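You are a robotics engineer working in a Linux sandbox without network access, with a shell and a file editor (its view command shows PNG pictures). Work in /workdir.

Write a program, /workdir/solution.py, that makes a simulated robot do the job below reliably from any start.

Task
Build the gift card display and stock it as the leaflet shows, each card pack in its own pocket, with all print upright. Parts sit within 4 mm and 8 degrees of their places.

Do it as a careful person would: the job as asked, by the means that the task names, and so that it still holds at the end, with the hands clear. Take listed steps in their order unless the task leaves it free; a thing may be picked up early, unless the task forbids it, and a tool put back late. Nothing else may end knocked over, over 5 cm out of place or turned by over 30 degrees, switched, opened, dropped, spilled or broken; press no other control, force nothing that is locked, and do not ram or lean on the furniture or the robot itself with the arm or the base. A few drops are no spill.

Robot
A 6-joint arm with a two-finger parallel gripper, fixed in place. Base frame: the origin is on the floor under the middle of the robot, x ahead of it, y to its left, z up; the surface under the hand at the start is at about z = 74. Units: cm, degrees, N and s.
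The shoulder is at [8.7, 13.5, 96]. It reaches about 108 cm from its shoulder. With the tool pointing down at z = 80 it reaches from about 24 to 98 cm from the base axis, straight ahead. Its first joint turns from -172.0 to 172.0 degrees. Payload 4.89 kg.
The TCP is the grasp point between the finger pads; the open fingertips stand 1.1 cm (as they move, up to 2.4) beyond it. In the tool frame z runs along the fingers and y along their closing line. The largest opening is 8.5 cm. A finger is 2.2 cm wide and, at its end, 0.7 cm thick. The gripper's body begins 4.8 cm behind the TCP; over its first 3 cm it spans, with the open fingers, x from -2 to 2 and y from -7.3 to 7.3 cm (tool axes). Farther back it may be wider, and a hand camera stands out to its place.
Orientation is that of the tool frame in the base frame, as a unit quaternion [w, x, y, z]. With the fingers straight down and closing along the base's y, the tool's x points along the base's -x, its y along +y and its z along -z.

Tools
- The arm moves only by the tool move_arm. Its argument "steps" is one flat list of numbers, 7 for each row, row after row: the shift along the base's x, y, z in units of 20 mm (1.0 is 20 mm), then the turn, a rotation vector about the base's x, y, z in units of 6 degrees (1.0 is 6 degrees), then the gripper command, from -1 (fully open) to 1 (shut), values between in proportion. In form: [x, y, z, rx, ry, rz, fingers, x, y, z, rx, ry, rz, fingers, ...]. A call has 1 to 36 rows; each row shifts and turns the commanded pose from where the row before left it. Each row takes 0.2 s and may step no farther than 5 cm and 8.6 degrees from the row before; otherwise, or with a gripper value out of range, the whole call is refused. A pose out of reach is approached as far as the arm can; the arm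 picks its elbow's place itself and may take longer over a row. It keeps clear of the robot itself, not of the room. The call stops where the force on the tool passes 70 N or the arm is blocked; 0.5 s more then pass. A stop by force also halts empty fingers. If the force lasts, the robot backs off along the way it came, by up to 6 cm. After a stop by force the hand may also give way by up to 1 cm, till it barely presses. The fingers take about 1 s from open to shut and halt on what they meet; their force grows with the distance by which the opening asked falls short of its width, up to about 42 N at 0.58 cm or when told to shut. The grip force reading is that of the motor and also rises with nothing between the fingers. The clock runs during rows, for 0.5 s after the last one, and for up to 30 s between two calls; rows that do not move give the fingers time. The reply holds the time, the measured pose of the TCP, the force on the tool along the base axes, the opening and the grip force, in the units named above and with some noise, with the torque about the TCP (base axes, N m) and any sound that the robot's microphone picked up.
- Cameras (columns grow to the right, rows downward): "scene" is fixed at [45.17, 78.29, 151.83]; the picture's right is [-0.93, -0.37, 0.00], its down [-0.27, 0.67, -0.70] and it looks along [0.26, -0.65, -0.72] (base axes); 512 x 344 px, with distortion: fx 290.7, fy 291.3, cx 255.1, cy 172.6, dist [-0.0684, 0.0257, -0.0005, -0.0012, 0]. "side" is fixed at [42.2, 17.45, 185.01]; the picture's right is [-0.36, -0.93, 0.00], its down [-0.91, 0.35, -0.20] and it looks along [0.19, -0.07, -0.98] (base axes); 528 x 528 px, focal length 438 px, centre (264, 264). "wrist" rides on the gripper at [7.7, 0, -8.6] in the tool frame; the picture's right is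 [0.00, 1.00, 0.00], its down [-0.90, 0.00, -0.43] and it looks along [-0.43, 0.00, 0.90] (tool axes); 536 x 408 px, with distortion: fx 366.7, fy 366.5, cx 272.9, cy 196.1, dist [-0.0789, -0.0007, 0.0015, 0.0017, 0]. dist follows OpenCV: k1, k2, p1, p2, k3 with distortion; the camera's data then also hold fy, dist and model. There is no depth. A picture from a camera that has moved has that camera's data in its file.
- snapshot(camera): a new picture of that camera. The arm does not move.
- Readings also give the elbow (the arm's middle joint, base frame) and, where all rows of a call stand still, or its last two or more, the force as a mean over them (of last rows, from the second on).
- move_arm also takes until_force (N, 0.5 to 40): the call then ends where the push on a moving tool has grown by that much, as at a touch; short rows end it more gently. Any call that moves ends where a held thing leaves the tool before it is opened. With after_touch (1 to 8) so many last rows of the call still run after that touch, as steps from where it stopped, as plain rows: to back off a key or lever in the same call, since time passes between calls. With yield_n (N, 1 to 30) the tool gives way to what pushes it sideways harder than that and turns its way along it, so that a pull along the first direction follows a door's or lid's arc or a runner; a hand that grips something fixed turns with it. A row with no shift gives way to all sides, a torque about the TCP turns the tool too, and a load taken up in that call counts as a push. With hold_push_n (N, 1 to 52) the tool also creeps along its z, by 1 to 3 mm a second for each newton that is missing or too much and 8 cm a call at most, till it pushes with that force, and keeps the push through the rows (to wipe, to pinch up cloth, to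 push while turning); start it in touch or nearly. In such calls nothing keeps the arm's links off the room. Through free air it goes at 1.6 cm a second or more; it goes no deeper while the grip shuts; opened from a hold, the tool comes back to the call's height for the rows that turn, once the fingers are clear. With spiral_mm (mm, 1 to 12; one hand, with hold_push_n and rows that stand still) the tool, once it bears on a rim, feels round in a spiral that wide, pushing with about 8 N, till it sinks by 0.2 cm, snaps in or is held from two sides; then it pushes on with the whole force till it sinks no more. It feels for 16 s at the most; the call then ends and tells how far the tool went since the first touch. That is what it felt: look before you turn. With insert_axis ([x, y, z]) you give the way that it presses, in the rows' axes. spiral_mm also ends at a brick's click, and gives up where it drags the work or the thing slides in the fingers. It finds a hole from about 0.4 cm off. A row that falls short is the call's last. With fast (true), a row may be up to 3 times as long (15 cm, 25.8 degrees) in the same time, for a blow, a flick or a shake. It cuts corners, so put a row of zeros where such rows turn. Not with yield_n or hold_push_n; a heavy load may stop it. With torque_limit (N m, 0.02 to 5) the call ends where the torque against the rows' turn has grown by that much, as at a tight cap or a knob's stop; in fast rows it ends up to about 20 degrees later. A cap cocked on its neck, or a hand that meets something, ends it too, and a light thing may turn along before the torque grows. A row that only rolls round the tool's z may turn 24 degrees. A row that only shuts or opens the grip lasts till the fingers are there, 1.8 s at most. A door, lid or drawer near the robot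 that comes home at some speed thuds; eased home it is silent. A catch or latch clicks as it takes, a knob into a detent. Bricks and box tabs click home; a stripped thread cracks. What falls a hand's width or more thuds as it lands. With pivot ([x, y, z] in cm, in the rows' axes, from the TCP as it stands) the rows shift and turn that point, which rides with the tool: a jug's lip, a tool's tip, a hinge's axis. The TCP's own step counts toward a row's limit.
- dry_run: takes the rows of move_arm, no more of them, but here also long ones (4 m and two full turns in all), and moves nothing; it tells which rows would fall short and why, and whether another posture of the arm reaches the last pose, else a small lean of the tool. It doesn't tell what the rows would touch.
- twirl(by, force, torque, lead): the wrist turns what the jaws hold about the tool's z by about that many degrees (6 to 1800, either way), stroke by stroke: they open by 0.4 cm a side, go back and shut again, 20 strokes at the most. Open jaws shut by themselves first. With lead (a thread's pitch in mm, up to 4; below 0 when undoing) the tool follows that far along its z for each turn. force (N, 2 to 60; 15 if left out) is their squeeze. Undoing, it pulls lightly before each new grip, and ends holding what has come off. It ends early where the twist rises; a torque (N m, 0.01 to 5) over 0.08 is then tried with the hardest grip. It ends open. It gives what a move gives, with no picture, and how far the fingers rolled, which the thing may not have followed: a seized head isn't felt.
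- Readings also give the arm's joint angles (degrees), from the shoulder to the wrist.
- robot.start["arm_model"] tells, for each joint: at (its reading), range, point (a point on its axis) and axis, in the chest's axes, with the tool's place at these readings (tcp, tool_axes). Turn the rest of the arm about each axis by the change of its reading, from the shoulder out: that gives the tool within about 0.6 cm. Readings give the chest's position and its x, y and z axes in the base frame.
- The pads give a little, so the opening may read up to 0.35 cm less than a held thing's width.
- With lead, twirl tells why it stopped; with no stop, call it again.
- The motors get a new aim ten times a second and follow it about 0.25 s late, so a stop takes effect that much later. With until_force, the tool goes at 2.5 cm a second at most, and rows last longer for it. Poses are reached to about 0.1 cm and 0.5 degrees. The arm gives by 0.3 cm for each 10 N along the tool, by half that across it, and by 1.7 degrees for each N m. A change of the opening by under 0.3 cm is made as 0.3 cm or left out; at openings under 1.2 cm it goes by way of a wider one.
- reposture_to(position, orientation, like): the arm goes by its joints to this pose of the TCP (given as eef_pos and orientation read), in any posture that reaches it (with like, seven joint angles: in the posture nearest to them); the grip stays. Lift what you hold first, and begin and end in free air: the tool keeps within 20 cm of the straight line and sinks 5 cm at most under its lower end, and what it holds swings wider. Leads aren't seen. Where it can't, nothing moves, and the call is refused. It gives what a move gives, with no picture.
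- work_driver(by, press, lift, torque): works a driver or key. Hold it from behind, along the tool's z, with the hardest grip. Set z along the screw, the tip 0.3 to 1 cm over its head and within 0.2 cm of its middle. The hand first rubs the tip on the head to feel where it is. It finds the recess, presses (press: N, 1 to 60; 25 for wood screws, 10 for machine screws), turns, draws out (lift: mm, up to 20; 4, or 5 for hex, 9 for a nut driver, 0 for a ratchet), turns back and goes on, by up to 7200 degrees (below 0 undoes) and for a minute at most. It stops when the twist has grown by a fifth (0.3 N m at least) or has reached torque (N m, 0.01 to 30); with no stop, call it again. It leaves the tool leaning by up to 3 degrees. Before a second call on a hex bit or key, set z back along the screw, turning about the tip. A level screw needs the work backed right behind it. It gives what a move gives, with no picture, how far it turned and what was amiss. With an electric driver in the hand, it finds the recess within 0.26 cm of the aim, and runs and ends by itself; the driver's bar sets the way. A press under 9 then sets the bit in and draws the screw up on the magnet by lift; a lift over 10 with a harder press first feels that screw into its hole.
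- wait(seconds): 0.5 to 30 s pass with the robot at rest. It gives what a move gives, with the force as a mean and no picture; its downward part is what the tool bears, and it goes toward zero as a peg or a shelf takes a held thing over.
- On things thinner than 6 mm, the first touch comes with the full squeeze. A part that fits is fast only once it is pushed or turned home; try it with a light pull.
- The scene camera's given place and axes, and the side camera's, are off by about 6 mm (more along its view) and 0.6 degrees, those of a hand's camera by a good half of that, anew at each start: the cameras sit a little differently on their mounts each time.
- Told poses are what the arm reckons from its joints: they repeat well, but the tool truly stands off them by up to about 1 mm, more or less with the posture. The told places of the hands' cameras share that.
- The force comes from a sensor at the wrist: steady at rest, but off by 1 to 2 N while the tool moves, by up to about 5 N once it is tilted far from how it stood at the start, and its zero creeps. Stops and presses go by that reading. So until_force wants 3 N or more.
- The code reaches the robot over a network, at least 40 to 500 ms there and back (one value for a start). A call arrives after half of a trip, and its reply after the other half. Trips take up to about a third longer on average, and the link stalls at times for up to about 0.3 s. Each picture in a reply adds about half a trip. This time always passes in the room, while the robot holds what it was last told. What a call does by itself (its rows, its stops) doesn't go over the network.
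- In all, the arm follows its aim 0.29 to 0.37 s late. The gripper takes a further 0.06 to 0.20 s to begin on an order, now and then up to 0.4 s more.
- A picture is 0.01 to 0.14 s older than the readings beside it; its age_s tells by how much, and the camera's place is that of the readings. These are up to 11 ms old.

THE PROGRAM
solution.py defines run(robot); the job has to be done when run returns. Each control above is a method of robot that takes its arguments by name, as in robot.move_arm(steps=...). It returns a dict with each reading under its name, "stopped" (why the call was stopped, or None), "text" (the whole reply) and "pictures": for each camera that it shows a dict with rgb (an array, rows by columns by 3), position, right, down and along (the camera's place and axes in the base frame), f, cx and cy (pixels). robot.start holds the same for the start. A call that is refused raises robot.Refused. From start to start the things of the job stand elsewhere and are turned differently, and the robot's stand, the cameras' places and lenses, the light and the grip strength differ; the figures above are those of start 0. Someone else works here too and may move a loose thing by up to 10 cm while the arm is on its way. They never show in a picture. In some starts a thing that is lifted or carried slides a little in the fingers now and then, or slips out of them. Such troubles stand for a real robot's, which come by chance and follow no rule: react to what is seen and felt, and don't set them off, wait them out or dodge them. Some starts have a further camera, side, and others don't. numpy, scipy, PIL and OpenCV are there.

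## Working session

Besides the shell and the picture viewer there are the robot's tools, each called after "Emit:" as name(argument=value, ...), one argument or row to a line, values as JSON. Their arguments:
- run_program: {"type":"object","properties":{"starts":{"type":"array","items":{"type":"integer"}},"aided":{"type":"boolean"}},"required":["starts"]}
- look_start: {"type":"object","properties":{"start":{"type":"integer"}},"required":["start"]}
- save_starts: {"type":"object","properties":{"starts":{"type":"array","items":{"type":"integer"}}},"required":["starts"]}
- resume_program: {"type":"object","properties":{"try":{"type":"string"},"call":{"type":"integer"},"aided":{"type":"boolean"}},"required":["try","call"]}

Start 0 reads:
time: 0.0
eef_pos: [56.64, 3.67, 99.24]
orientation: [0.0, 0.0, 1.0, 0.0]
ft_force: [0.0, 0.0, 0.0]
ft_torque: [0.0, 0.0, 0.0]
width: 8.51
gripper_force: 0.1
joint angles: [-11.1, 3.7, 0.0, 108.7, 112.5, 90.0, -11.1]
elbow: [8.9, 0.22, 138.42]
chest position: [-0.02, -0.0, 95.99]
chest axes: [[1.0, 0.0, 0.0], [0.0, 1.0, 0.0], [0.0, 0.0, 1.0]]
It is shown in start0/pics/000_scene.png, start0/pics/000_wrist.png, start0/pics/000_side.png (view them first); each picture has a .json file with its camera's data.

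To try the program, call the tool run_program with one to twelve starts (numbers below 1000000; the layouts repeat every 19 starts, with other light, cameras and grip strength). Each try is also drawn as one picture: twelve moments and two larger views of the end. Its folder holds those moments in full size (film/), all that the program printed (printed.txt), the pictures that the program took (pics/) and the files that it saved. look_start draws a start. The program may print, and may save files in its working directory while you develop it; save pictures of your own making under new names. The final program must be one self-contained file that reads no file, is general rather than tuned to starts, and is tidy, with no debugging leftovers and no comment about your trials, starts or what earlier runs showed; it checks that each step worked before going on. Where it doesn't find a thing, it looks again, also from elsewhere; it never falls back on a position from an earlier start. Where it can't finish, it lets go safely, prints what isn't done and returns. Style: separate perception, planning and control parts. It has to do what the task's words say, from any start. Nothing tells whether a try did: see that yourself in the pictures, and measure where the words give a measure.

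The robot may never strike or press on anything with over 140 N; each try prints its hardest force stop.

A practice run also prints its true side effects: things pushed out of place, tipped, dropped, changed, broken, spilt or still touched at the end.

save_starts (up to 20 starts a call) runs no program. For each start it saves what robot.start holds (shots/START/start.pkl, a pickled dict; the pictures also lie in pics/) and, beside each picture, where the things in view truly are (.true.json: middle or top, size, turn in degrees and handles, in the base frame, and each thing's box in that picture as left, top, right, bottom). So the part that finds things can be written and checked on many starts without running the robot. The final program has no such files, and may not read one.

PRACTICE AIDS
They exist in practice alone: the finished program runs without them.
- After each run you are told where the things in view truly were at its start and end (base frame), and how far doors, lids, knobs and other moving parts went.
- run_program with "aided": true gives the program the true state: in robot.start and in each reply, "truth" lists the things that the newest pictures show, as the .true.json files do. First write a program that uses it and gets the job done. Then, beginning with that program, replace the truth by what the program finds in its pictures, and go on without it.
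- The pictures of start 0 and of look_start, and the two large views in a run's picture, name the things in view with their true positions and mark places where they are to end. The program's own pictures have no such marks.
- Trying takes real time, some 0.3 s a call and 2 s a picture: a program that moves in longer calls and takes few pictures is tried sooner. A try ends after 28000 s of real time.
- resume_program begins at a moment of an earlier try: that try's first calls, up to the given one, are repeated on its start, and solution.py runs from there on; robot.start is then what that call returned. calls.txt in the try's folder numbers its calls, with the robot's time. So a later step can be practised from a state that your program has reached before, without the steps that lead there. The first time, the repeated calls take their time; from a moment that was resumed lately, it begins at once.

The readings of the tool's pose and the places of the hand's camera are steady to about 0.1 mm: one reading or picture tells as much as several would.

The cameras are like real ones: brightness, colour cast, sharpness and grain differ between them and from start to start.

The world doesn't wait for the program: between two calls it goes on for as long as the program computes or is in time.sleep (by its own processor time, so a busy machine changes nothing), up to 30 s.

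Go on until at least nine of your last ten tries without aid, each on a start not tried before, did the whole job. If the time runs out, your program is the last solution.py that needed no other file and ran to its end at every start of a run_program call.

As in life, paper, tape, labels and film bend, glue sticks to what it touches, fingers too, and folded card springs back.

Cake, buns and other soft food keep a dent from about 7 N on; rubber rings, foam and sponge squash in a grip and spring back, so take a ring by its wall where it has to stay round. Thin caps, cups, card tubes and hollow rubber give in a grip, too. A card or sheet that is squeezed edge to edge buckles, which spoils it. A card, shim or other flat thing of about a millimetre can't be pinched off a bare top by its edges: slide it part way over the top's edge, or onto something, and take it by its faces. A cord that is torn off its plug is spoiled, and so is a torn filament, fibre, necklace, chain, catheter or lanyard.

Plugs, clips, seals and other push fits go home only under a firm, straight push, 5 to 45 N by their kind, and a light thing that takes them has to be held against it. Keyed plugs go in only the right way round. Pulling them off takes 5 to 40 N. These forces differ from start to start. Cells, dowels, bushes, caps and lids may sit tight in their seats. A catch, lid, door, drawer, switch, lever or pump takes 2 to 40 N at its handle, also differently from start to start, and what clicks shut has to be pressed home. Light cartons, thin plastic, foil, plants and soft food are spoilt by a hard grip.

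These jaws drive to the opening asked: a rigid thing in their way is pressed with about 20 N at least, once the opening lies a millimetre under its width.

```bash
cd /workdir; ls -laR . | head -50; cat start0/pics/*.json; nproc; free -g; python3 -c "import cv2, scipy, numpy; print(cv2.__version__, scipy.__version__, numpy.__version__)"; pip list 2>/dev/null | head -80
```

```text
.:
total 16
drwxr-xr-x  4 agent agent 4096 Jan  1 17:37 .
drwxr-xr-x 22 root  root  4096 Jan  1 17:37 ..
drwxr-xr-x  2 agent agent 4096 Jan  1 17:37 pics
drwxr-xr-x  3 agent agent 4096 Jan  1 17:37 start0

./pics:
total 8
drwxr-xr-x 2 agent agent 4096 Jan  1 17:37 .
drwxr-xr-x 4 agent agent 4096 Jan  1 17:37 ..

./start0:
total 12
drwxr-xr-x 3 agent agent 4096 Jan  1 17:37 .
drwxr-xr-x 4 agent agent 4096 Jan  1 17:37 ..
drwxr-xr-x 2 agent agent 4096 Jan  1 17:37 pics

./start0/pics:
total 1004
drwxr-xr-x 2 agent agent   4096 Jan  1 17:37 .
drwxr-xr-x 3 agent agent   4096 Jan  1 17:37 ..
-rw-r--r-- 1 agent agent    275 Jan  1  1970 000_scene.json
-rw-r--r-- 1 agent agent 273827 Jan  1  1970 000_scene.png
-rw-r--r-- 1 agent agent    195 Jan  1  1970 000_side.json
-rw-r--r-- 1 agent agent 421177 Jan  1  1970 000_side.png
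-rw-r--r-- 1 agent agent    271 Jan  1  1970 000_wrist.json
-rw-r--r-- 1 agent agent 308739 Jan  1  1970 000_wrist.png
{"position": [45.17, 78.29, 151.83], "right": [-0.9272, -0.3745, 0.0], "down": [-0.269, 0.6661, -0.6957], "along": [0.2605, -0.645, -0.7184], "f": 290.7, "cx": 255.1, "cy": 172.6, "fy": 291.3, "dist": [-0.0684, 0.0257, -0.0005, -0.0012, 0], "model": "radial", "age_s": 0.087}{"position": [42.2, 17.45, 185.01], "right": [-0.362, -0.9322, 0.0], "down": [-0.9131, 0.3545, -0.2014], "along": [0.1877, -0.0729, -0.9795], "f": 438.3, "cx": 264.0, "cy": 264.0, "age_s": 0.096}{"position": [48.94, 3.68, 107.9], "right": [-0.0005, 1.0, -0.0001], "down": [0.9026, 0.0004, 0.4305], "along": [0.4305, 0.0001, -0.9026], "f": 366.7, "cx": 272.9, "cy": 196.1, "fy": 366.5, "dist": [-0.0789, -0.0007, 0.0015, 0.0017, 0], "model": "radial", "age_s": 0.086}2
               total        used        free      shared  buff/cache   available
Mem:               3           0           3           0           0           3
Swap:              0           0           0
4.12.0 1.16.1 2.3.5
```

View /workdir/start0/pics/000_scene.png

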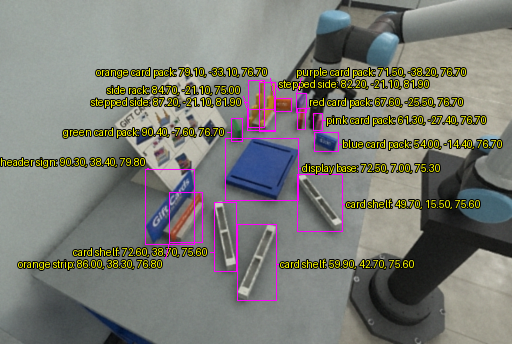

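View /workdir/start0/pics/000_wrist.png

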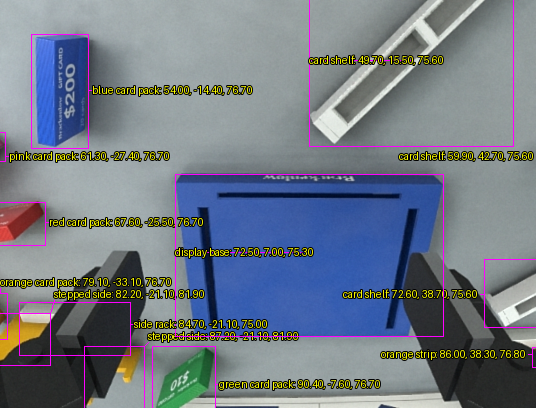

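View /workdir/start0/pics/000_side.png

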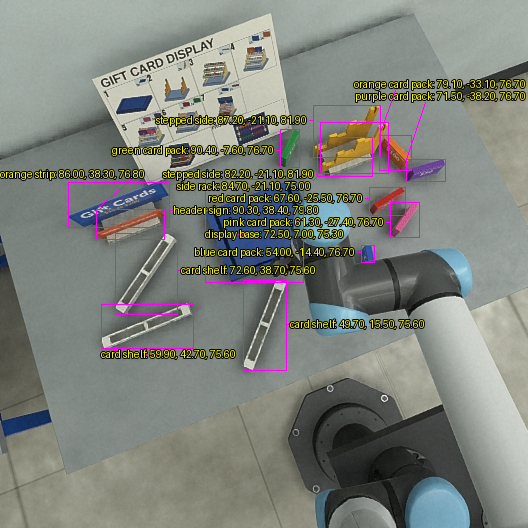

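Emit:
save_starts(
  starts=[0,1,2,3,4,5,6,7,8,9,10,11,12,13,14,15,16,17,18],
)

```text
shots/0: start.pkl, pics/000_scene.true.json, pics/000_wrist.true.json, pics/000_side.true.json
shots/1: start.pkl, pics/000_scene.true.json, pics/000_wrist.true.json, pics/000_side.true.json
shots/2: start.pkl, pics/000_scene.true.json, pics/000_wrist.true.json, pics/000_side.true.json
shots/3: start.pkl, pics/000_scene.true.json, pics/000_wrist.true.json, pics/000_side.true.json
shots/4: start.pkl, pics/000_scene.true.json, pics/000_wrist.true.json, pics/000_side.true.json
shots/5: start.pkl, pics/000_scene.true.json, pics/000_wrist.true.json, pics/000_side.true.json
shots/6: start.pkl, pics/000_scene.true.json, pics/000_wrist.true.json, pics/000_side.true.json
shots/7: start.pkl, pics/000_scene.true.json, pics/000_wrist.true.json, pics/000_side.true.json
shots/8: start.pkl, pics/000_scene.true.json, pics/000_wrist.true.json, pics/000_side.true.json
shots/9: start.pkl, pics/000_scene.true.json, pics/000_wrist.true.json, pics/000_side.true.json
shots/10: start.pkl, pics/000_scene.true.json, pics/000_wrist.true.json, pics/000_side.true.json
shots/11: start.pkl, pics/000_scene.true.json, pics/000_wrist.true.json, pics/000_side.true.json
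shots/12: start.pkl, pics/000_scene.true.json, pics/000_wrist.true.json, pics/000_side.true.json
shots/13: start.pkl, pics/000_scene.true.json, pics/000_wrist.true.json, pics/000_side.true.json
shots/14: start.pkl, pics/000_scene.true.json, pics/000_wrist.true.json, pics/000_side.true.json
shots/15: start.pkl, pics/000_scene.true.json, pics/000_wrist.true.json, pics/000_side.true.json
shots/16: start.pkl, pics/000_scene.true.json, pics/000_wrist.true.json, pics/000_side.true.json
shots/17: start.pkl, pics/000_scene.true.json, pics/000_wrist.true.json, pics/000_side.true.json
shots/18: start.pkl, pics/000_scene.true.json, pics/000_wrist.true.json, pics/000_side.true.json
```

```bash
cd /workdir; ls -R shots/0; cat shots/0/pics/000_side.true.json; echo; python3 -c "
import pickle
d=pickle.load(open('shots/0/start.pkl','rb'))
for k,v in d.items():
    if k=='pictures':
        for c,p in v.items(): print(c,{a:(b if a!='rgb' else b.shape) for a,b in p.items()})
    else: print(k,v)
"; pip list 2>/dev/null; python3 -V; which gcc g++ cc
```

```text
shots/0:
pics
start.pkl

shots/0/pics:
000_scene.json
000_scene.png
000_scene.true.json
000_side.json
000_side.png
000_side.true.json
000_wrist.json
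000_wrist.png
000_wrist.true.json
{"time_s": 0.0, "things": [{"name": "stepped side", "centre": [82.2, -21.1, 81.9], "size": [15.5, 0.8, 14.9], "yaw": -90.0, "tilt": 0, "foot_top_z": [74.5, 89.4], "box": [320, 122, 388, 173]}, {"name": "stepped side", "centre": [87.2, -21.1, 81.9], "size": [15.5, 0.8, 14.9], "yaw": -90.0, "tilt": 0, "foot_top_z": [74.5, 89.4], "box": [313, 105, 380, 157]}, {"name": "card shelf", "centre": [49.7, 15.5, 75.6], "size": [22.4, 2.6, 3.2], "yaw": 137.0, "tilt": 0, "foot_top_z": [74.0, 77.2], "box": [243, 280, 286, 370]}, {"name": "card shelf", "centre": [59.9, 42.7, 75.6], "size": [22.4, 2.6, 3.2], "yaw": -89.0, "tilt": 0, "foot_top_z": [74.0, 77.2], "box": [101, 304, 193, 348]}, {"name": "card shelf", "centre": [72.6, 38.7, 75.6], "size": [22.4, 2.6, 3.2], "yaw": 127.0, "tilt": 0, "foot_top_z": [74.0, 77.2], "box": [115, 233, 177, 314]}, {"name": "green card pack", "centre": [90.4, -7.6, 76.7], "size": [8.6, 1.6, 5.4], "yaw": -47.0, "tilt": 0, "foot_top_z": [74.0, 79.4], "box": [280, 129, 299, 167]}, {"name": "red card pack", "centre": [67.6, -25.5, 76.7], "size": [8.6, 1.6, 5.4], "yaw": -79.0, "tilt": 0, "foot_top_z": [74.0, 79.4], "box": [369, 187, 405, 215]}, {"name": "purple card pack", "centre": [71.5, -38.2, 76.7], "size": [8.6, 1.6, 5.4], "yaw": 85.0, "tilt": 0, "foot_top_z": [74.0, 79.4], "box": [406, 159, 445, 181]}, {"name": "pink card pack", "centre": [61.3, -27.4, 76.7], "size": [8.6, 1.6, 5.4], "yaw": 122.0, "tilt": 0, "foot_top_z": [74.0, 79.4], "box": [390, 202, 419, 237]}, {"name": "orange card pack", "centre": [79.1, -33.1, 76.7], "size": [8.6, 1.6, 5.4], "yaw": -162.0, "tilt": 0, "foot_top_z": [74.0, 79.4], "box": [379, 135, 411, 170]}, {"name": "blue card pack", "centre": [54.0, -14.4, 76.7], "size": [8.6, 1.6, 5.4], "yaw":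 -13.0, "tilt": 0, "foot_top_z": [74.0, 79.4], "box": [361, 245, 374, 262]}, {"name": "orange strip", "centre": [86.0, 38.3, 76.8], "size": [17.0, 0.4, 4.6], "yaw": -90.0, "tilt": 0, "foot_top_z": [74.5, 79.1], "box": [96, 209, 164, 239]}, {"name": "header sign", "centre": [90.3, 38.4, 79.8], "size": [23.4, 0.4, 10.6], "yaw": -90.0, "tilt": 2, "foot_top_z": [74.5, 85.1], "box": [68, 182, 169, 227]}, {"name": "display base", "centre": [72.5, 7.0, 75.3], "size": [25.0, 19.4, 2.6], "yaw": -90.0, "tilt": 0, "foot_top_z": [74.0, 76.6], "box": [205, 179, 303, 282]}, {"name": "side rack", "centre": [84.7, -21.1, 75.0], "size": [12.0, 9.0, 2.0], "yaw": -90.0, "tilt": 0, "foot_top_z": [74.0, 76.0], "box": [317, 137, 372, 176]}]}
stopped None
text time: 0.0
eef_pos: [56.64, 3.67, 99.24]
orientation: [0.0, 0.0, 1.0, 0.0]
ft_force: [0.0, 0.0, 0.0]
ft_torque: [0.0, 0.0, 0.0]
width: 8.51
gripper_force: 0.1
joint angles: [-11.1, 3.7, 0.0, 108.7, 112.5, 90.0, -11.1]
elbow: [8.9, 0.22, 138.42]
chest position: [-0.02, -0.0, 95.99]
chest axes: [[1.0, 0.0, 0.0], [0.0, 1.0, 0.0], [0.0, 0.0, 1.0]]
time 0.0
eef_pos [56.64, 3.67, 99.24]
orientation [0.0, 0.0, 1.0, 0.0]
ft_force [0.0, 0.0, 0.0]
ft_torque [0.0, 0.0, 0.0]
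width 8.51
gripper_force 0.1
joint angles [-11.1, 3.7, 0.0, 108.7, 112.5, 90.0, -11.1]
elbow [8.9, 0.22, 138.42]
chest position [-0.02, -0.0, 95.99]
chest axes [[1.0, 0.0, 0.0], [0.0, 1.0, 0.0], [0.0, 0.0, 1.0]]
scene {'position': array([ 45.17,  78.29, 151.83]), 'right': array([-0.9272, -0.3745,  0.    ]), 'down': array([-0.269 ,  0.6661, -0.6957]), 'along': array([ 0.2605, -0.645 , -0.7184]), 'f': 290.7, 'cx': 255.1, 'cy': 172.6, 'fy': 291.3, 'dist': array([-0.0684,  0.0257, -0.0005, -0.0012,  0.    ]), 'model': 'radial', 'age_s': 0.087, 'rgb': (344, 512, 3)}
wrist {'position': array([ 48.94,   3.68, 107.9 ]), 'right': array([-5.e-04,  1.e+00, -1.e-04]), 'down': array([9.026e-01, 4.000e-04, 4.305e-01]), 'along': array([ 4.305e-01,  1.000e-04, -9.026e-01]), 'f': 366.7, 'cx': 272.9, 'cy': 196.1, 'fy': 366.5, 'dist': array([-0.0789, -0.0007,  0.0015,  0.0017,  0.    ]), 'model': 'radial', 'age_s': 0.086, 'rgb': (408, 536, 3)}
side {'position': array([ 42.2 ,  17.45, 185.01]), 'right': array([-0.362 , -0.9322,  0.    ]), 'down': array([-0.9131,  0.3545, -0.2014]), 'along': array([ 0.1877, -0.0729, -0.9795]), 'f': 438.3, 'cx': 264.0, 'cy': 264.0, 'age_s': 0.096, 'rgb': (528, 528, 3)}
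arm_model {'at': [-11.14, 3.73, 0.0, 108.74, 112.46, 90.03, -11.12], 'range': [[-170.0, 170.0], [-95.0, 112.0], [0.0, 0.0], [2.0, 164.0], [-66.0, 273.0], [-170.0, 170.0], [-175.0, 175.0]], 'point': [[6.0, 0.0, 0.0], [8.67, 13.54, 0.0], [8.67, 13.54, 0.0], [8.85, 0.15, 42.41], [44.39, -6.84, 27.42], [46.84, 5.62, 27.42], [56.65, 3.68, 17.42]], 'axis': [[0.0, 0.0, 1.0], [0.1931, 0.9812, 0.0], [0.0, 0.0, 0.0], [0.1931, 0.9812, 0.0], [-0.1931, -0.9812, 0.0], [-0.9812, 0.1931, 0.0003], [-0.0004, -0.0005, -1.0]], 'slides': [False, False, False, False, False, False, False], 'tcp': [56.64, 3.67, 3.22], 'tool_axes': [[-1.0, 0.0002, 0.0004], [0.0002, 1.0, -0.0005], [-0.0004, -0.0005, -1.0]]}
Python 3.13.15which: no gcc in (/usr/local/sbin:/usr/local/bin:/usr/sbin:/usr/bin:/sbin:/bin)
which: no g++ in (/usr/local/sbin:/usr/local/bin:/usr/sbin:/usr/bin:/sbin:/bin)
which: no cc in (/usr/local/sbin:/usr/local/bin:/usr/sbin:/usr/bin:/sbin:/bin)
```

```bash
cd /workdir; mkdir -p dev view; cat > dev/mont.py <<'E'
import pickle,cv2,numpy as np,sys
for cam in ['scene','wrist','side']:
    ims=[pickle.load(open(f'shots/{i}/start.pkl','rb'))['pictures'][cam]['rgb'] for i in range(19)]
    print(cam,[im.shape for im in ims])
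    H=max(i.shape[0] for i in ims);W=max(i.shape[1] for i in ims)
    for k,(a,b) in enumerate([(0,9),(9,19)]):
        sub=ims[a:b]
        M=np.zeros((H*((len(sub)+2)//3),W*3,3),np.uint8)
        for j,im in enumerate(sub):
            M[j//3*H:j//3*H+im.shape[0],j%3*W:j%3*W+im.shape[1]]=im
            cv2.putText(M,str(a+j),(j%3*W+5,j//3*H+20),0,0.7,(255,255,0),2)
        cv2.imwrite(f'view/m_{cam}{k}.png',M[...,::-1])
im=pickle.load(open(f'shots/0/start.pkl','rb'))['pictures']['side']['rgb']
cv2.imwrite('view/a.png',cv2.resize(im[0:260,60:460,::-1],None,fx=4,fy=4,interpolation=cv2.INTER_CUBIC))
E
python3 dev/mont.py
```

```text
scene [(344, 512, 3), (344, 512, 3), (344, 512, 3), (344, 512, 3), (344, 512, 3), (344, 512, 3), (344, 512, 3), (344, 512, 3), (344, 512, 3), (344, 512, 3), (344, 512, 3), (344, 512, 3), (344, 512, 3), (344, 512, 3), (344, 512, 3), (344, 512, 3), (344, 512, 3), (344, 512, 3), (344, 512, 3)]
wrist [(408, 536, 3), (408, 536, 3), (408, 536, 3), (408, 536, 3), (408, 536, 3), (408, 536, 3), (408, 536, 3), (408, 536, 3), (408, 536, 3), (408, 536, 3), (408, 536, 3), (408, 536, 3), (408, 536, 3), (408, 536, 3), (408, 536, 3), (408, 536, 3), (408, 536, 3), (408, 536, 3), (408, 536, 3)]
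side [(528, 528, 3), (528, 528, 3), (528, 528, 3), (528, 528, 3), (528, 528, 3), (528, 528, 3), (528, 528, 3), (528, 528, 3), (528, 528, 3), (528, 528, 3), (528, 528, 3), (528, 528, 3), (528, 528, 3), (528, 528, 3), (528, 528, 3), (528, 528, 3), (528, 528, 3), (528, 528, 3), (528, 528, 3)]
```

View /workdir/view/a.png

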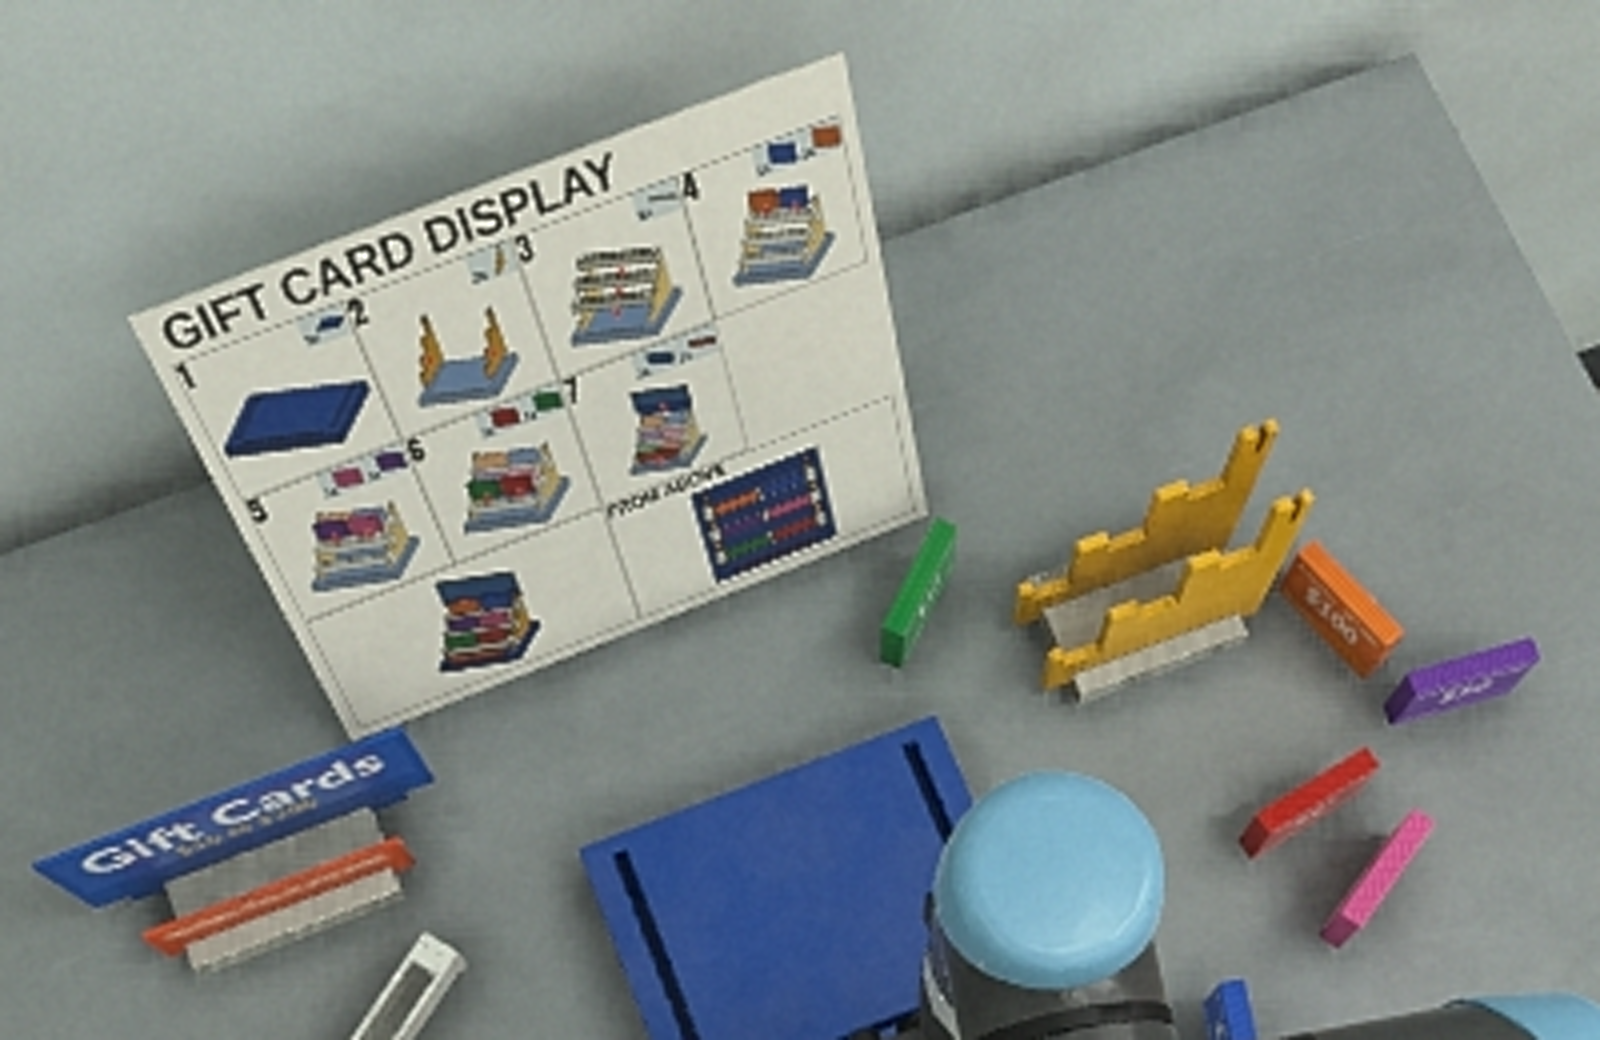

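View /workdir/view/m_scene0.png

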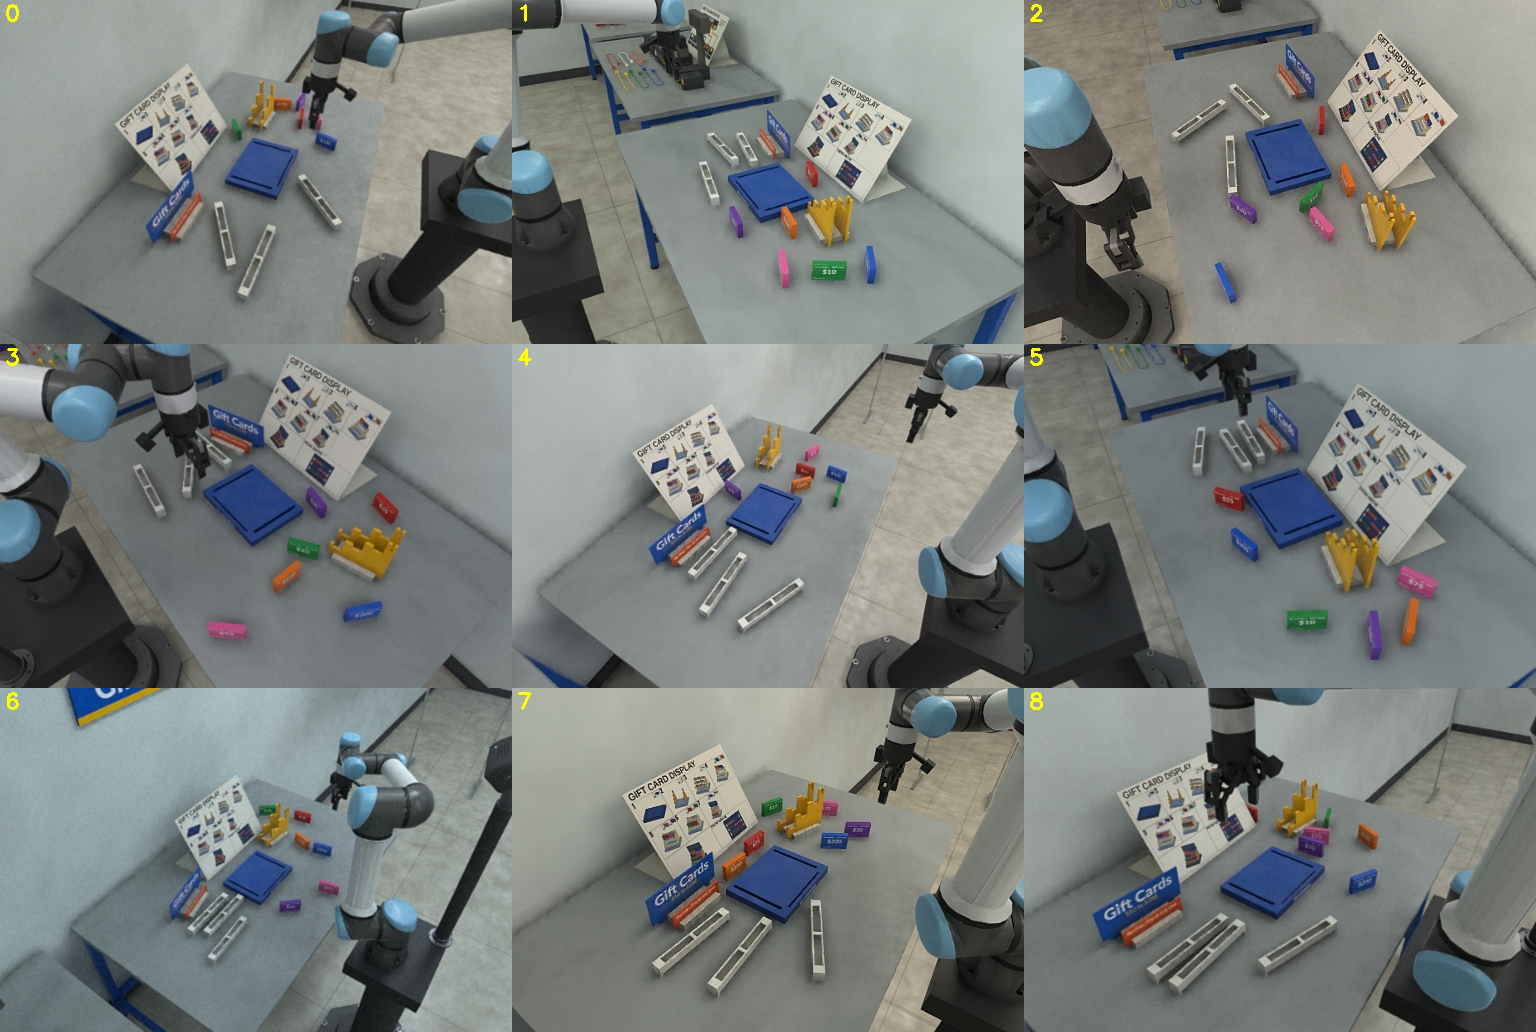

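```bash
cd /workdir; cat > dev/tr.py <<'E'
import pickle,json,glob
for i in range(19):
    d=pickle.load(open(f'shots/{i}/start.pkl','rb'))
    th={}
    for f in sorted(glob.glob(f'shots/{i}/pics/*.true.json')):
        for t in json.load(open(f))['things']:
            th[(t['name'],tuple(t['centre']))]=t
    print('==',i,d['eef_pos'],d['orientation'],d['joint angles'],d['chest position'])
    for k,t in sorted(th.items()):
        print('  ',t['name'],t['centre'],t['size'],t['yaw'],t['tilt'],t['foot_top_z'], {a:b for a,b in t.items() if a not in('name','centre','size','yaw','tilt','foot_top_z','box')} or '')
E
python3 dev/tr.py | cut -c1-170 | head -150
```

```text
== 0 [56.64, 3.67, 99.24] [0.0, 0.0, 1.0, 0.0] [-11.1, 3.7, 0.0, 108.7, 112.5, 90.0, -11.1] [-0.02, -0.0, 95.99]
   blue card pack [54.0, -14.4, 76.7] [8.6, 1.6, 5.4] -13.0 0 [74.0, 79.4] 
   card shelf [49.7, 15.5, 75.6] [22.4, 2.6, 3.2] 137.0 0 [74.0, 77.2] 
   card shelf [59.9, 42.7, 75.6] [22.4, 2.6, 3.2] -89.0 0 [74.0, 77.2] 
   card shelf [72.6, 38.7, 75.6] [22.4, 2.6, 3.2] 127.0 0 [74.0, 77.2] 
   display base [72.5, 7.0, 75.3] [25.0, 19.4, 2.6] -90.0 0 [74.0, 76.6] 
   green card pack [90.4, -7.6, 76.7] [8.6, 1.6, 5.4] -47.0 0 [74.0, 79.4] 
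   header sign [90.3, 38.4, 79.8] [23.4, 0.4, 10.6] -90.0 2 [74.5, 85.1] 
   orange card pack [79.1, -33.1, 76.7] [8.6, 1.6, 5.4] -162.0 0 [74.0, 79.4] 
   orange strip [86.0, 38.3, 76.8] [17.0, 0.4, 4.6] -90.0 0 [74.5, 79.1] 
   pink card pack [61.3, -27.4, 76.7] [8.6, 1.6, 5.4] 122.0 0 [74.0, 79.4] 
   purple card pack [71.5, -38.2, 76.7] [8.6, 1.6, 5.4] 85.0 0 [74.0, 79.4] 
   red card pack [67.6, -25.5, 76.7] [8.6, 1.6, 5.4] -79.0 0 [74.0, 79.4] 
   side rack [84.7, -21.1, 75.0] [12.0, 9.0, 2.0] -90.0 0 [74.0, 76.0] 
   stepped side [82.2, -21.1, 81.9] [15.5, 0.8, 14.9] -90.0 0 [74.5, 89.4] 
   stepped side [87.2, -21.1, 81.9] [15.5, 0.8, 14.9] -90.0 0 [74.5, 89.4] 
== 1 [54.24, 34.33, 105.84] [0.0, 0.0, 1.0, 0.001] [22.3, 12.4, 0.0, 88.5, 101.0, 89.9, 22.3] [0.0, -0.01, 96.0]
   blue card pack [79.5, -45.9, 76.7] [8.6, 1.6, 5.4] -122.0 0 [74.0, 79.4] 
   card shelf [56.1, 10.0, 75.6] [22.4, 2.6, 3.2] -100.0 0 [74.0, 77.2] 
   card shelf [68.6, 29.0, 75.6] [22.4, 2.6, 3.2] -87.0 0 [74.0, 77.2] 
   card shelf [76.6, 24.4, 75.6] [22.4, 2.6, 3.2] -100.0 0 [74.0, 77.2] 
   green card pack [68.8, -42.8, 76.7] [8.6, 1.6, 5.4] 151.0 0 [74.0, 79.4] 
   header sign [89.2, 22.8, 79.8] [23.4, 0.4, 10.6] -98.0 2 [74.5, 85.1] 
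   orange card pack [69.0, -21.6, 76.7] [8.6, 1.6, 5.4] -98.0 0 [74.0, 79.4] 
   orange strip [85.0, 23.3, 76.8] [17.0, 0.4, 4.6] -98.0 0 [74.5, 79.1] 
   pink card pack [58.8, -37.0, 76.7] [8.6, 1.6, 5.4] -112.0 0 [74.0, 79.4] 
   purple card pack [55.4, -14.4, 76.7] [8.6, 1.6, 5.4] -97.0 0 [74.0, 79.4] 
   red card pack [88.8, -2.4, 76.7] [8.6, 1.6, 5.4] 76.0 0 [74.0, 79.4] 
   stepped side [76.7, -25.8, 81.9] [15.5, 0.8, 14.9] -99.0 0 [74.5, 89.4] 
   stepped side [81.6, -26.6, 81.9] [15.5, 0.8, 14.9] -99.0 0 [74.5, 89.4] 
== 2 [37.22, -28.05, 107.8] [0.0, 0.001, 1.0, -0.001] [-60.5, -12.3, 0.0, 110.4, 98.1, 90.0, -60.4] [0.01, 0.01, 95.99]
   blue card pack [49.2, -27.4, 76.7] [8.6, 1.6, 5.4] 98.0 0 [74.0, 79.4] 
   card shelf [55.1, 30.8, 75.6] [22.4, 2.6, 3.2] -150.0 0 [74.0, 77.2] 
   card shelf [60.1, 8.1, 75.6] [22.4, 2.6, 3.2] -103.0 0 [74.0, 77.2] 
   card shelf [73.1, 33.5, 75.6] [22.4, 2.6, 3.2] -73.0 0 [74.0, 77.2] 
   green card pack [78.0, -11.5, 76.7] [8.6, 1.6, 5.4] -151.0 0 [74.0, 79.4] 
   header sign [94.7, 40.0, 79.8] [23.4, 0.4, 10.6] -86.0 2 [74.5, 85.1] 
   orange card pack [90.2, -9.4, 76.7] [8.6, 1.6, 5.4] -98.0 0 [74.0, 79.4] 
   orange strip [90.4, 39.7, 76.8] [17.0, 0.4, 4.6] -86.0 0 [74.5, 79.1] 
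   pink card pack [77.3, -20.3, 76.7] [8.6, 1.6, 5.4] 105.0 0 [74.0, 79.4] 
   purple card pack [59.0, -8.9, 76.7] [8.6, 1.6, 5.4] 122.0 0 [74.0, 79.4] 
   red card pack [93.4, 16.3, 76.7] [8.6, 1.6, 5.4] -113.0 0 [74.0, 79.4] 
   stepped side [91.0, -24.0, 81.9] [15.5, 0.8, 14.9] -105.0 0 [74.5, 89.4] 
   stepped side [95.8, -25.3, 81.9] [15.5, 0.8, 14.9] -105.0 0 [74.5, 89.4] 
== 3 [43.88, -10.43, 103.84] [0.0, 0.0, 1.0, 0.0] [-35.3, -15.4, 0.0, 118.6, 103.2, 90.0, -35.3] [0.02, 0.0, 95.98]
   blue card pack [60.9, -53.2, 76.7] [8.6, 1.6, 5.4] -28.0 0 [74.0, 79.4] 
   card shelf [40.2, 16.3, 75.6] [22.4, 2.6, 3.2] -98.0 0 [74.0, 77.2] 
   card shelf [55.0, 16.0, 75.6] [22.4, 2.6, 3.2] -125.0 0 [74.0, 77.2] 
   card shelf [66.0, 20.5, 75.6] [22.4, 2.6, 3.2] -88.0 0 [74.0, 77.2] 
   display base [62.5, -8.0, 75.3] [25.0, 19.4, 2.6] -90.0 0 [74.0, 76.6] 
   green card pack [62.3, -30.9, 76.7] [8.6, 1.6, 5.4] 123.0 0 [74.0, 79.4] 
   header sign [77.3, 19.9, 79.8] [23.4, 0.4, 10.6] -73.0 2 [74.5, 85.1] 
   orange card pack [53.1, -34.6, 76.7] [8.6, 1.6, 5.4] 3.0 0 [74.0, 79.4] 
   orange strip [73.2, 18.6, 76.8] [17.0, 0.4, 4.6] -73.0 0 [74.5, 79.1] 
   pink card pack [33.0, -36.6, 76.7] [8.6, 1.6, 5.4] 136.0 0 [74.0, 79.4] 
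   purple card pack [76.6, -21.3, 76.7] [8.6, 1.6, 5.4] 78.0 0 [74.0, 79.4] 
   red card pack [91.2, -35.7, 76.7] [8.6, 1.6, 5.4] 79.0 0 [74.0, 79.4] 
   stepped side [70.6, -42.3, 81.9] [15.5, 0.8, 14.9] -73.0 0 [74.5, 89.4] 
   stepped side [75.4, -40.8, 81.9] [15.5, 0.8, 14.9] -73.0 0 [74.5, 89.4] 
== 4 [38.36, -39.91, 104.52] [0.0, 0.0, 1.0, 0.0] [-66.1, 2.2, 0.0, 102.1, 104.3, 90.0, -66.0] [0.01, -0.01, 96.01]
   blue card pack [61.0, -42.1, 76.7] [8.6, 1.6, 5.4] -4.0 0 [74.0, 79.4] 
   card shelf [56.9, 24.2, 75.6] [22.4, 2.6, 3.2] 67.0 0 [74.0, 77.2] 
   card shelf [73.0, 25.3, 75.6] [22.4, 2.6, 3.2] 92.0 0 [74.0, 77.2] 
   card shelf [82.8, 17.5, 75.6] [22.4, 2.6, 3.2] -93.0 0 [74.0, 77.2] 
   green card pack [56.1, -29.0, 76.7] [8.6, 1.6, 5.4] 98.0 0 [74.0, 79.4] 
   header sign [94.5, 19.5, 79.8] [23.4, 0.4, 10.6] -96.0 2 [74.5, 85.1] 
   orange card pack [71.6, -27.9, 76.7] [8.6, 1.6, 5.4] -128.0 0 [74.0, 79.4] 
   orange strip [90.2, 19.9, 76.8] [17.0, 0.4, 4.6] -96.0 0 [74.5, 79.1] 
   pink card pack [76.7, -51.8, 76.7] [8.6, 1.6, 5.4] -107.0 0 [74.0, 79.4] 
   purple card pack [94.1, -10.6, 76.7] [8.6, 1.6, 5.4] -16.0 0 [74.0, 79.4] 
   red card pack [73.9, -37.4, 76.7] [8.6, 1.6, 5.4] 4.0 0 [74.0, 79.4] 
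   stepped side [90.9, -39.3, 81.9] [15.5, 0.8, 14.9] -84.0 0 [74.5, 89.4] 
   stepped side [95.9, -38.7, 81.9] [15.5, 0.8, 14.9] -84.0 0 [74.5, 89.4] 
== 5 [53.95, 15.15, 102.53] [0.0, 0.0, 1.0, 0.001] [2.0, 1.4, 0.0, 106.0, 107.4, 89.9, 2.1] [-0.0, 0.0, 96.0]
   blue card pack [45.0, -6.9, 76.7] [8.6, 1.6, 5.4] 107.0 0 [74.0, 79.4] 
   card shelf [48.9, 38.4, 75.6] [22.4, 2.6, 3.2] -113.0 0 [74.0, 77.2] 
   card shelf [59.0, 32.9, 75.6] [22.4, 2.6, 3.2] -92.0 0 [74.0, 77.2] 
   card shelf [65.6, 35.3, 75.6] [22.4, 2.6, 3.2] -97.0 0 [74.0, 77.2] 
   display base [62.5, 2.0, 75.3] [25.0, 19.4, 2.6] -90.0 0 [74.0, 76.6] 
   green card pack [48.1, -32.6, 76.7] [8.6, 1.6, 5.4] 155.0 0 [74.0, 79.4] 
   header sign [76.4, 33.6, 79.8] [23.4, 0.4, 10.6] -92.0 2 [74.5, 85.1] 
   leaflet [84.2, -7.0, 87.3] [42.0, 19.3, 26.5] -92.0 0 [74.0, 100.5] 
   orange card pack [67.6, -43.2, 76.7] [8.6, 1.6, 5.4] -136.0 0 [74.0, 79.4] 
   orange strip [72.1, 33.7, 76.8] [17.0, 0.4, 4.6] -92.0 0 [74.5, 79.1] 
   pink card pack [75.7, -35.9, 76.7] [8.6, 1.6, 5.4] -61.0 0 [74.0, 79.4] 
   purple card pack [58.8, -42.2, 76.7] [8.6, 1.6, 5.4] 61.0 0 [74.0, 79.4] 
   red card pack [48.0, 10.6, 76.7] [8.6, 1.6, 5.4] -50.0 0 [74.0, 79.4] 
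   sign rack [74.3, 33.7, 75.0] [14.0, 8.5, 2.0] -92.0 0 [74.0, 76.0] 
   stepped side [62.7, -21.9, 81.9] [15.5, 0.8, 14.9] -104.0 0 [74.5, 89.4] 
   stepped side [67.6, -23.1, 81.9] [15.5, 0.8, 14.9] -104.0 0 [74.5, 89.4] 
== 6 [47.95, -38.79, 104.75] [0.0, 0.0, 1.0, 0.0] [-56.3, 9.9, 0.0, 93.2, 103.2, 90.0, -56.3] [-0.0, -0.01, 95.99]
   blue card pack [52.5, -38.1, 76.7] [8.6, 1.6, 5.4] -166.0 0 [74.0, 79.4] 
   card shelf [57.7, 26.0, 75.6] [22.4, 2.6, 3.2] 93.0 0 [74.0, 77.2] 
   card shelf [66.1, 17.7, 75.6] [22.4, 2.6, 3.2] -89.0 0 [74.0, 77.2] 
   card shelf [71.7, 20.6, 75.6] [22.4, 2.6, 3.2] -90.0 0 [74.0, 77.2] 
   green card pack [89.8, -48.3, 76.7] [8.6, 1.6, 5.4] -141.0 0 [74.0, 79.4] 
   header sign [83.3, 20.2, 79.8] [23.4, 0.4, 10.6] -78.0 2 [74.5, 85.1] 
   orange card pack [63.1, -37.7, 76.7] [8.6, 1.6, 5.4] -15.0 0 [74.0, 79.4] 
   orange strip [79.1, 19.3, 76.8] [17.0, 0.4, 4.6] -78.0 0 [74.5, 79.1] 
   pink card pack [38.8, -18.5, 76.7] [8.6, 1.6, 5.4] 17.0 0 [74.0, 79.4] 
   purple card pack [46.9, -0.7, 76.7] [8.6, 1.6, 5.4] -137.0 0 [74.0, 79.4] 
   red card pack [72.3, -53.9, 76.7] [8.6, 1.6, 5.4] -169.0 0 [74.0, 79.4] 
   side rack [77.4, -34.6, 75.0] [12.0, 9.0, 2.0] -98.0 0 [74.0, 76.0] 
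   stepped side [75.0, -34.3, 81.9] [15.5, 0.8, 14.9] -98.0 0 [74.5, 89.4] 
   stepped side [79.9, -34.9, 81.9] [15.5, 0.8, 14.9] -98.0 0 [74.5, 89.4] 
== 7 [43.31, -27.66, 98.93] [0.0, 0.0, 1.0, 0.0] [-53.3, -2.2, 0.0, 115.2, 113.0, 90.0, -53.3] [0.0, -0.01, 95.98]
   blue card pack [57.0, -28.4, 76.7] [8.6, 1.6, 5.4] 33.0 0 [74.0, 79.4] 
   card shelf [43.5, 9.5, 75.6] [22.4, 2.6, 3.2] -60.0 0 [74.0, 77.2] 
   card shelf [55.7, 23.7, 75.6] [22.4, 2.6, 3.2] -88.0 0 [74.0, 77.2] 
   card shelf [67.9, 27.1, 75.6] [22.4, 2.6, 3.2] -95.0 0 [74.0, 77.2] 
   display base [62.5, -3.0, 75.3] [25.0, 19.4, 2.6] -90.0 0 [74.0, 76.6] 
   green card pack [85.8, -35.1, 76.7] [8.6, 1.6, 5.4] -112.0 0 [74.0, 79.4] 
   header sign [78.9, 18.4, 79.8] [23.4, 0.4, 10.6] -91.0 2 [74.5, 85.1] 
   orange card pack [76.0, 0.5, 76.7] [8.6, 1.6, 5.4] 84.0 0 [74.0, 79.4] 
   orange strip [74.6, 18.4, 76.8] [17.0, 0.4, 4.6] -91.0 0 [74.5, 79.1] 
   pink card pack [68.7, -46.1, 76.7] [8.6, 1.6, 5.4] 22.0 0 [74.0, 79.4] 
   purple card pack [53.2, -39.1, 76.7] [8.6, 1.6, 5.4] -146.0 0 [74.0, 79.4] 
   red card pack [78.0, -12.4, 76.7] [8.6, 1.6, 5.4] 87.0 0 [74.0, 79.4] 
   side rack [71.9, -31.4, 75.0] [12.0, 9.0, 2.0] -110.0 0 [74.0, 76.0] 
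   stepped side [69.5, -30.6, 81.9] [15.5, 0.8, 14.9] -110.0 0 [74.5, 89.4] 
   stepped side [74.2, -32.3, 81.9] [15.5, 0.8, 14.9] -110.0 0 [74.5, 89.4] 
== 8 [50.78, 13.13, 109.22] [0.0, 0.0, 1.0, 0.0] [-0.3, -5.7, 0.0, 102.8, 97.1, 90.0, -0.3] [-0.01, 0.01, 96.0]
   blue card pack [35.2, -19.9, 76.7] [8.6, 1.6, 5.4] 63.0 0 [74.0, 79.4] 
   card shelf [38.0, 9.1, 75.6] [22.4, 2.6, 3.2] 73.0 0 [74.0, 77.2] 
   card shelf [53.2, 23.5, 75.6] [22.4, 2.6, 3.2] -89.0 0 [74.0, 77.2] 
   card shelf [58.6, 24.2, 75.6] [22.4, 2.6, 3.2] 87.0 0 [74.0, 77.2] 
   display base [57.5, -8.0, 75.3] [25.0, 19.4, 2.6] -90.0 0 [74.0, 76.6] 
   green card pack [60.6, -45.9, 76.7] [8.6, 1.6, 5.4] -70.0 0 [74.0, 79.4] 
   header sign [75.5, 24.0, 79.8] [23.4, 0.4, 10.6] -94.0 2 [74.5, 85.1] 
   orange card pack [44.0, -43.4, 76.7] [8.6, 1.6, 5.4] -29.0 0 [74.0, 79.4] 
   orange strip [71.2, 24.4, 76.8] [17.0, 0.4, 4.6] -94.0 0 [74.5, 79.1] 
   pink card pack [58.4, -34.0, 76.7] [8.6, 1.6, 5.4] 23.0 0 [74.0, 79.4] 
   purple card pack [56.6, -27.3, 76.7] [8.6, 1.6, 5.4] 4.0 0 [74.0, 79.4] 
   red card pack [87.7, -33.9, 76.7] [8.6, 1.6, 5.4] -7.0 0 [74.0, 79.4] 
   sign rack [73.4, 24.2, 75.0] [14.0, 8.5, 2.0] -94.0 0 [74.0, 76.0] 
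   stepped side [67.0, -38.8, 81.9] [15.5, 0.8, 14.9] -97.0 0 [74.5, 89.4] 
   stepped side [72.0, -39.4, 81.9] [15.5, 0.8, 14.9] -97.0 0 [74.5, 89.4] 
== 9 [56.9, -3.88, 99.56] [0.0, 0.0, 1.0, 0.0] [-19.6, 3.9, 0.0, 108.0, 111.9, 90.0, -19.6] [-0.0, -0.0, 95.98]
   blue card pack [69.3, -34.6, 76.7] [8.6, 1.6, 5.4] 172.0 0 [74.0, 79.4] 
   card shelf [53.1, 12.5, 75.6] [22.4, 2.6, 3.2] 171.0 0 [74.0, 77.2] 
   card shelf [61.3, 34.7, 75.6] [22.4, 2.6, 3.2] -119.0 0 [74.0, 77.2] 
   card shelf [74.0, 31.3, 75.6] [22.4, 2.6, 3.2] -94.0 0 [74.0, 77.2] 
   display base [77.5, -3.0, 75.3] [25.0, 19.4, 2.6] -90.0 0 [74.0, 76.6] 
   green card pack [86.9, -47.1, 76.7] [8.6, 1.6, 5.4] -142.0 0 [74.0, 79.4] 
   header sign [86.8, 23.9, 79.8] [23.4, 0.4, 10.6] -97.0 2 [74.5, 85.1] 
   orange card pack [95.4, 0.2, 76.7] [8.6, 1.6, 5.4] -77.0 0 [74.0, 79.4] 
   orange strip [82.5, 24.5, 76.8] [17.0, 0.4, 4.6] -97.0 0 [74.5, 79.1] 
   pink card pack [59.9, -23.8, 76.7] [8.6, 1.6, 5.4] 146.0 0 [74.0, 79.4] 
   purple card pack [92.1, -13.0, 76.7] [8.6, 1.6, 5.4] -113.0 0 [74.0, 79.4] 
   red card pack [56.9, -32.4, 76.7] [8.6, 1.6, 5.4] -173.0 0 [74.0, 79.4] 
```

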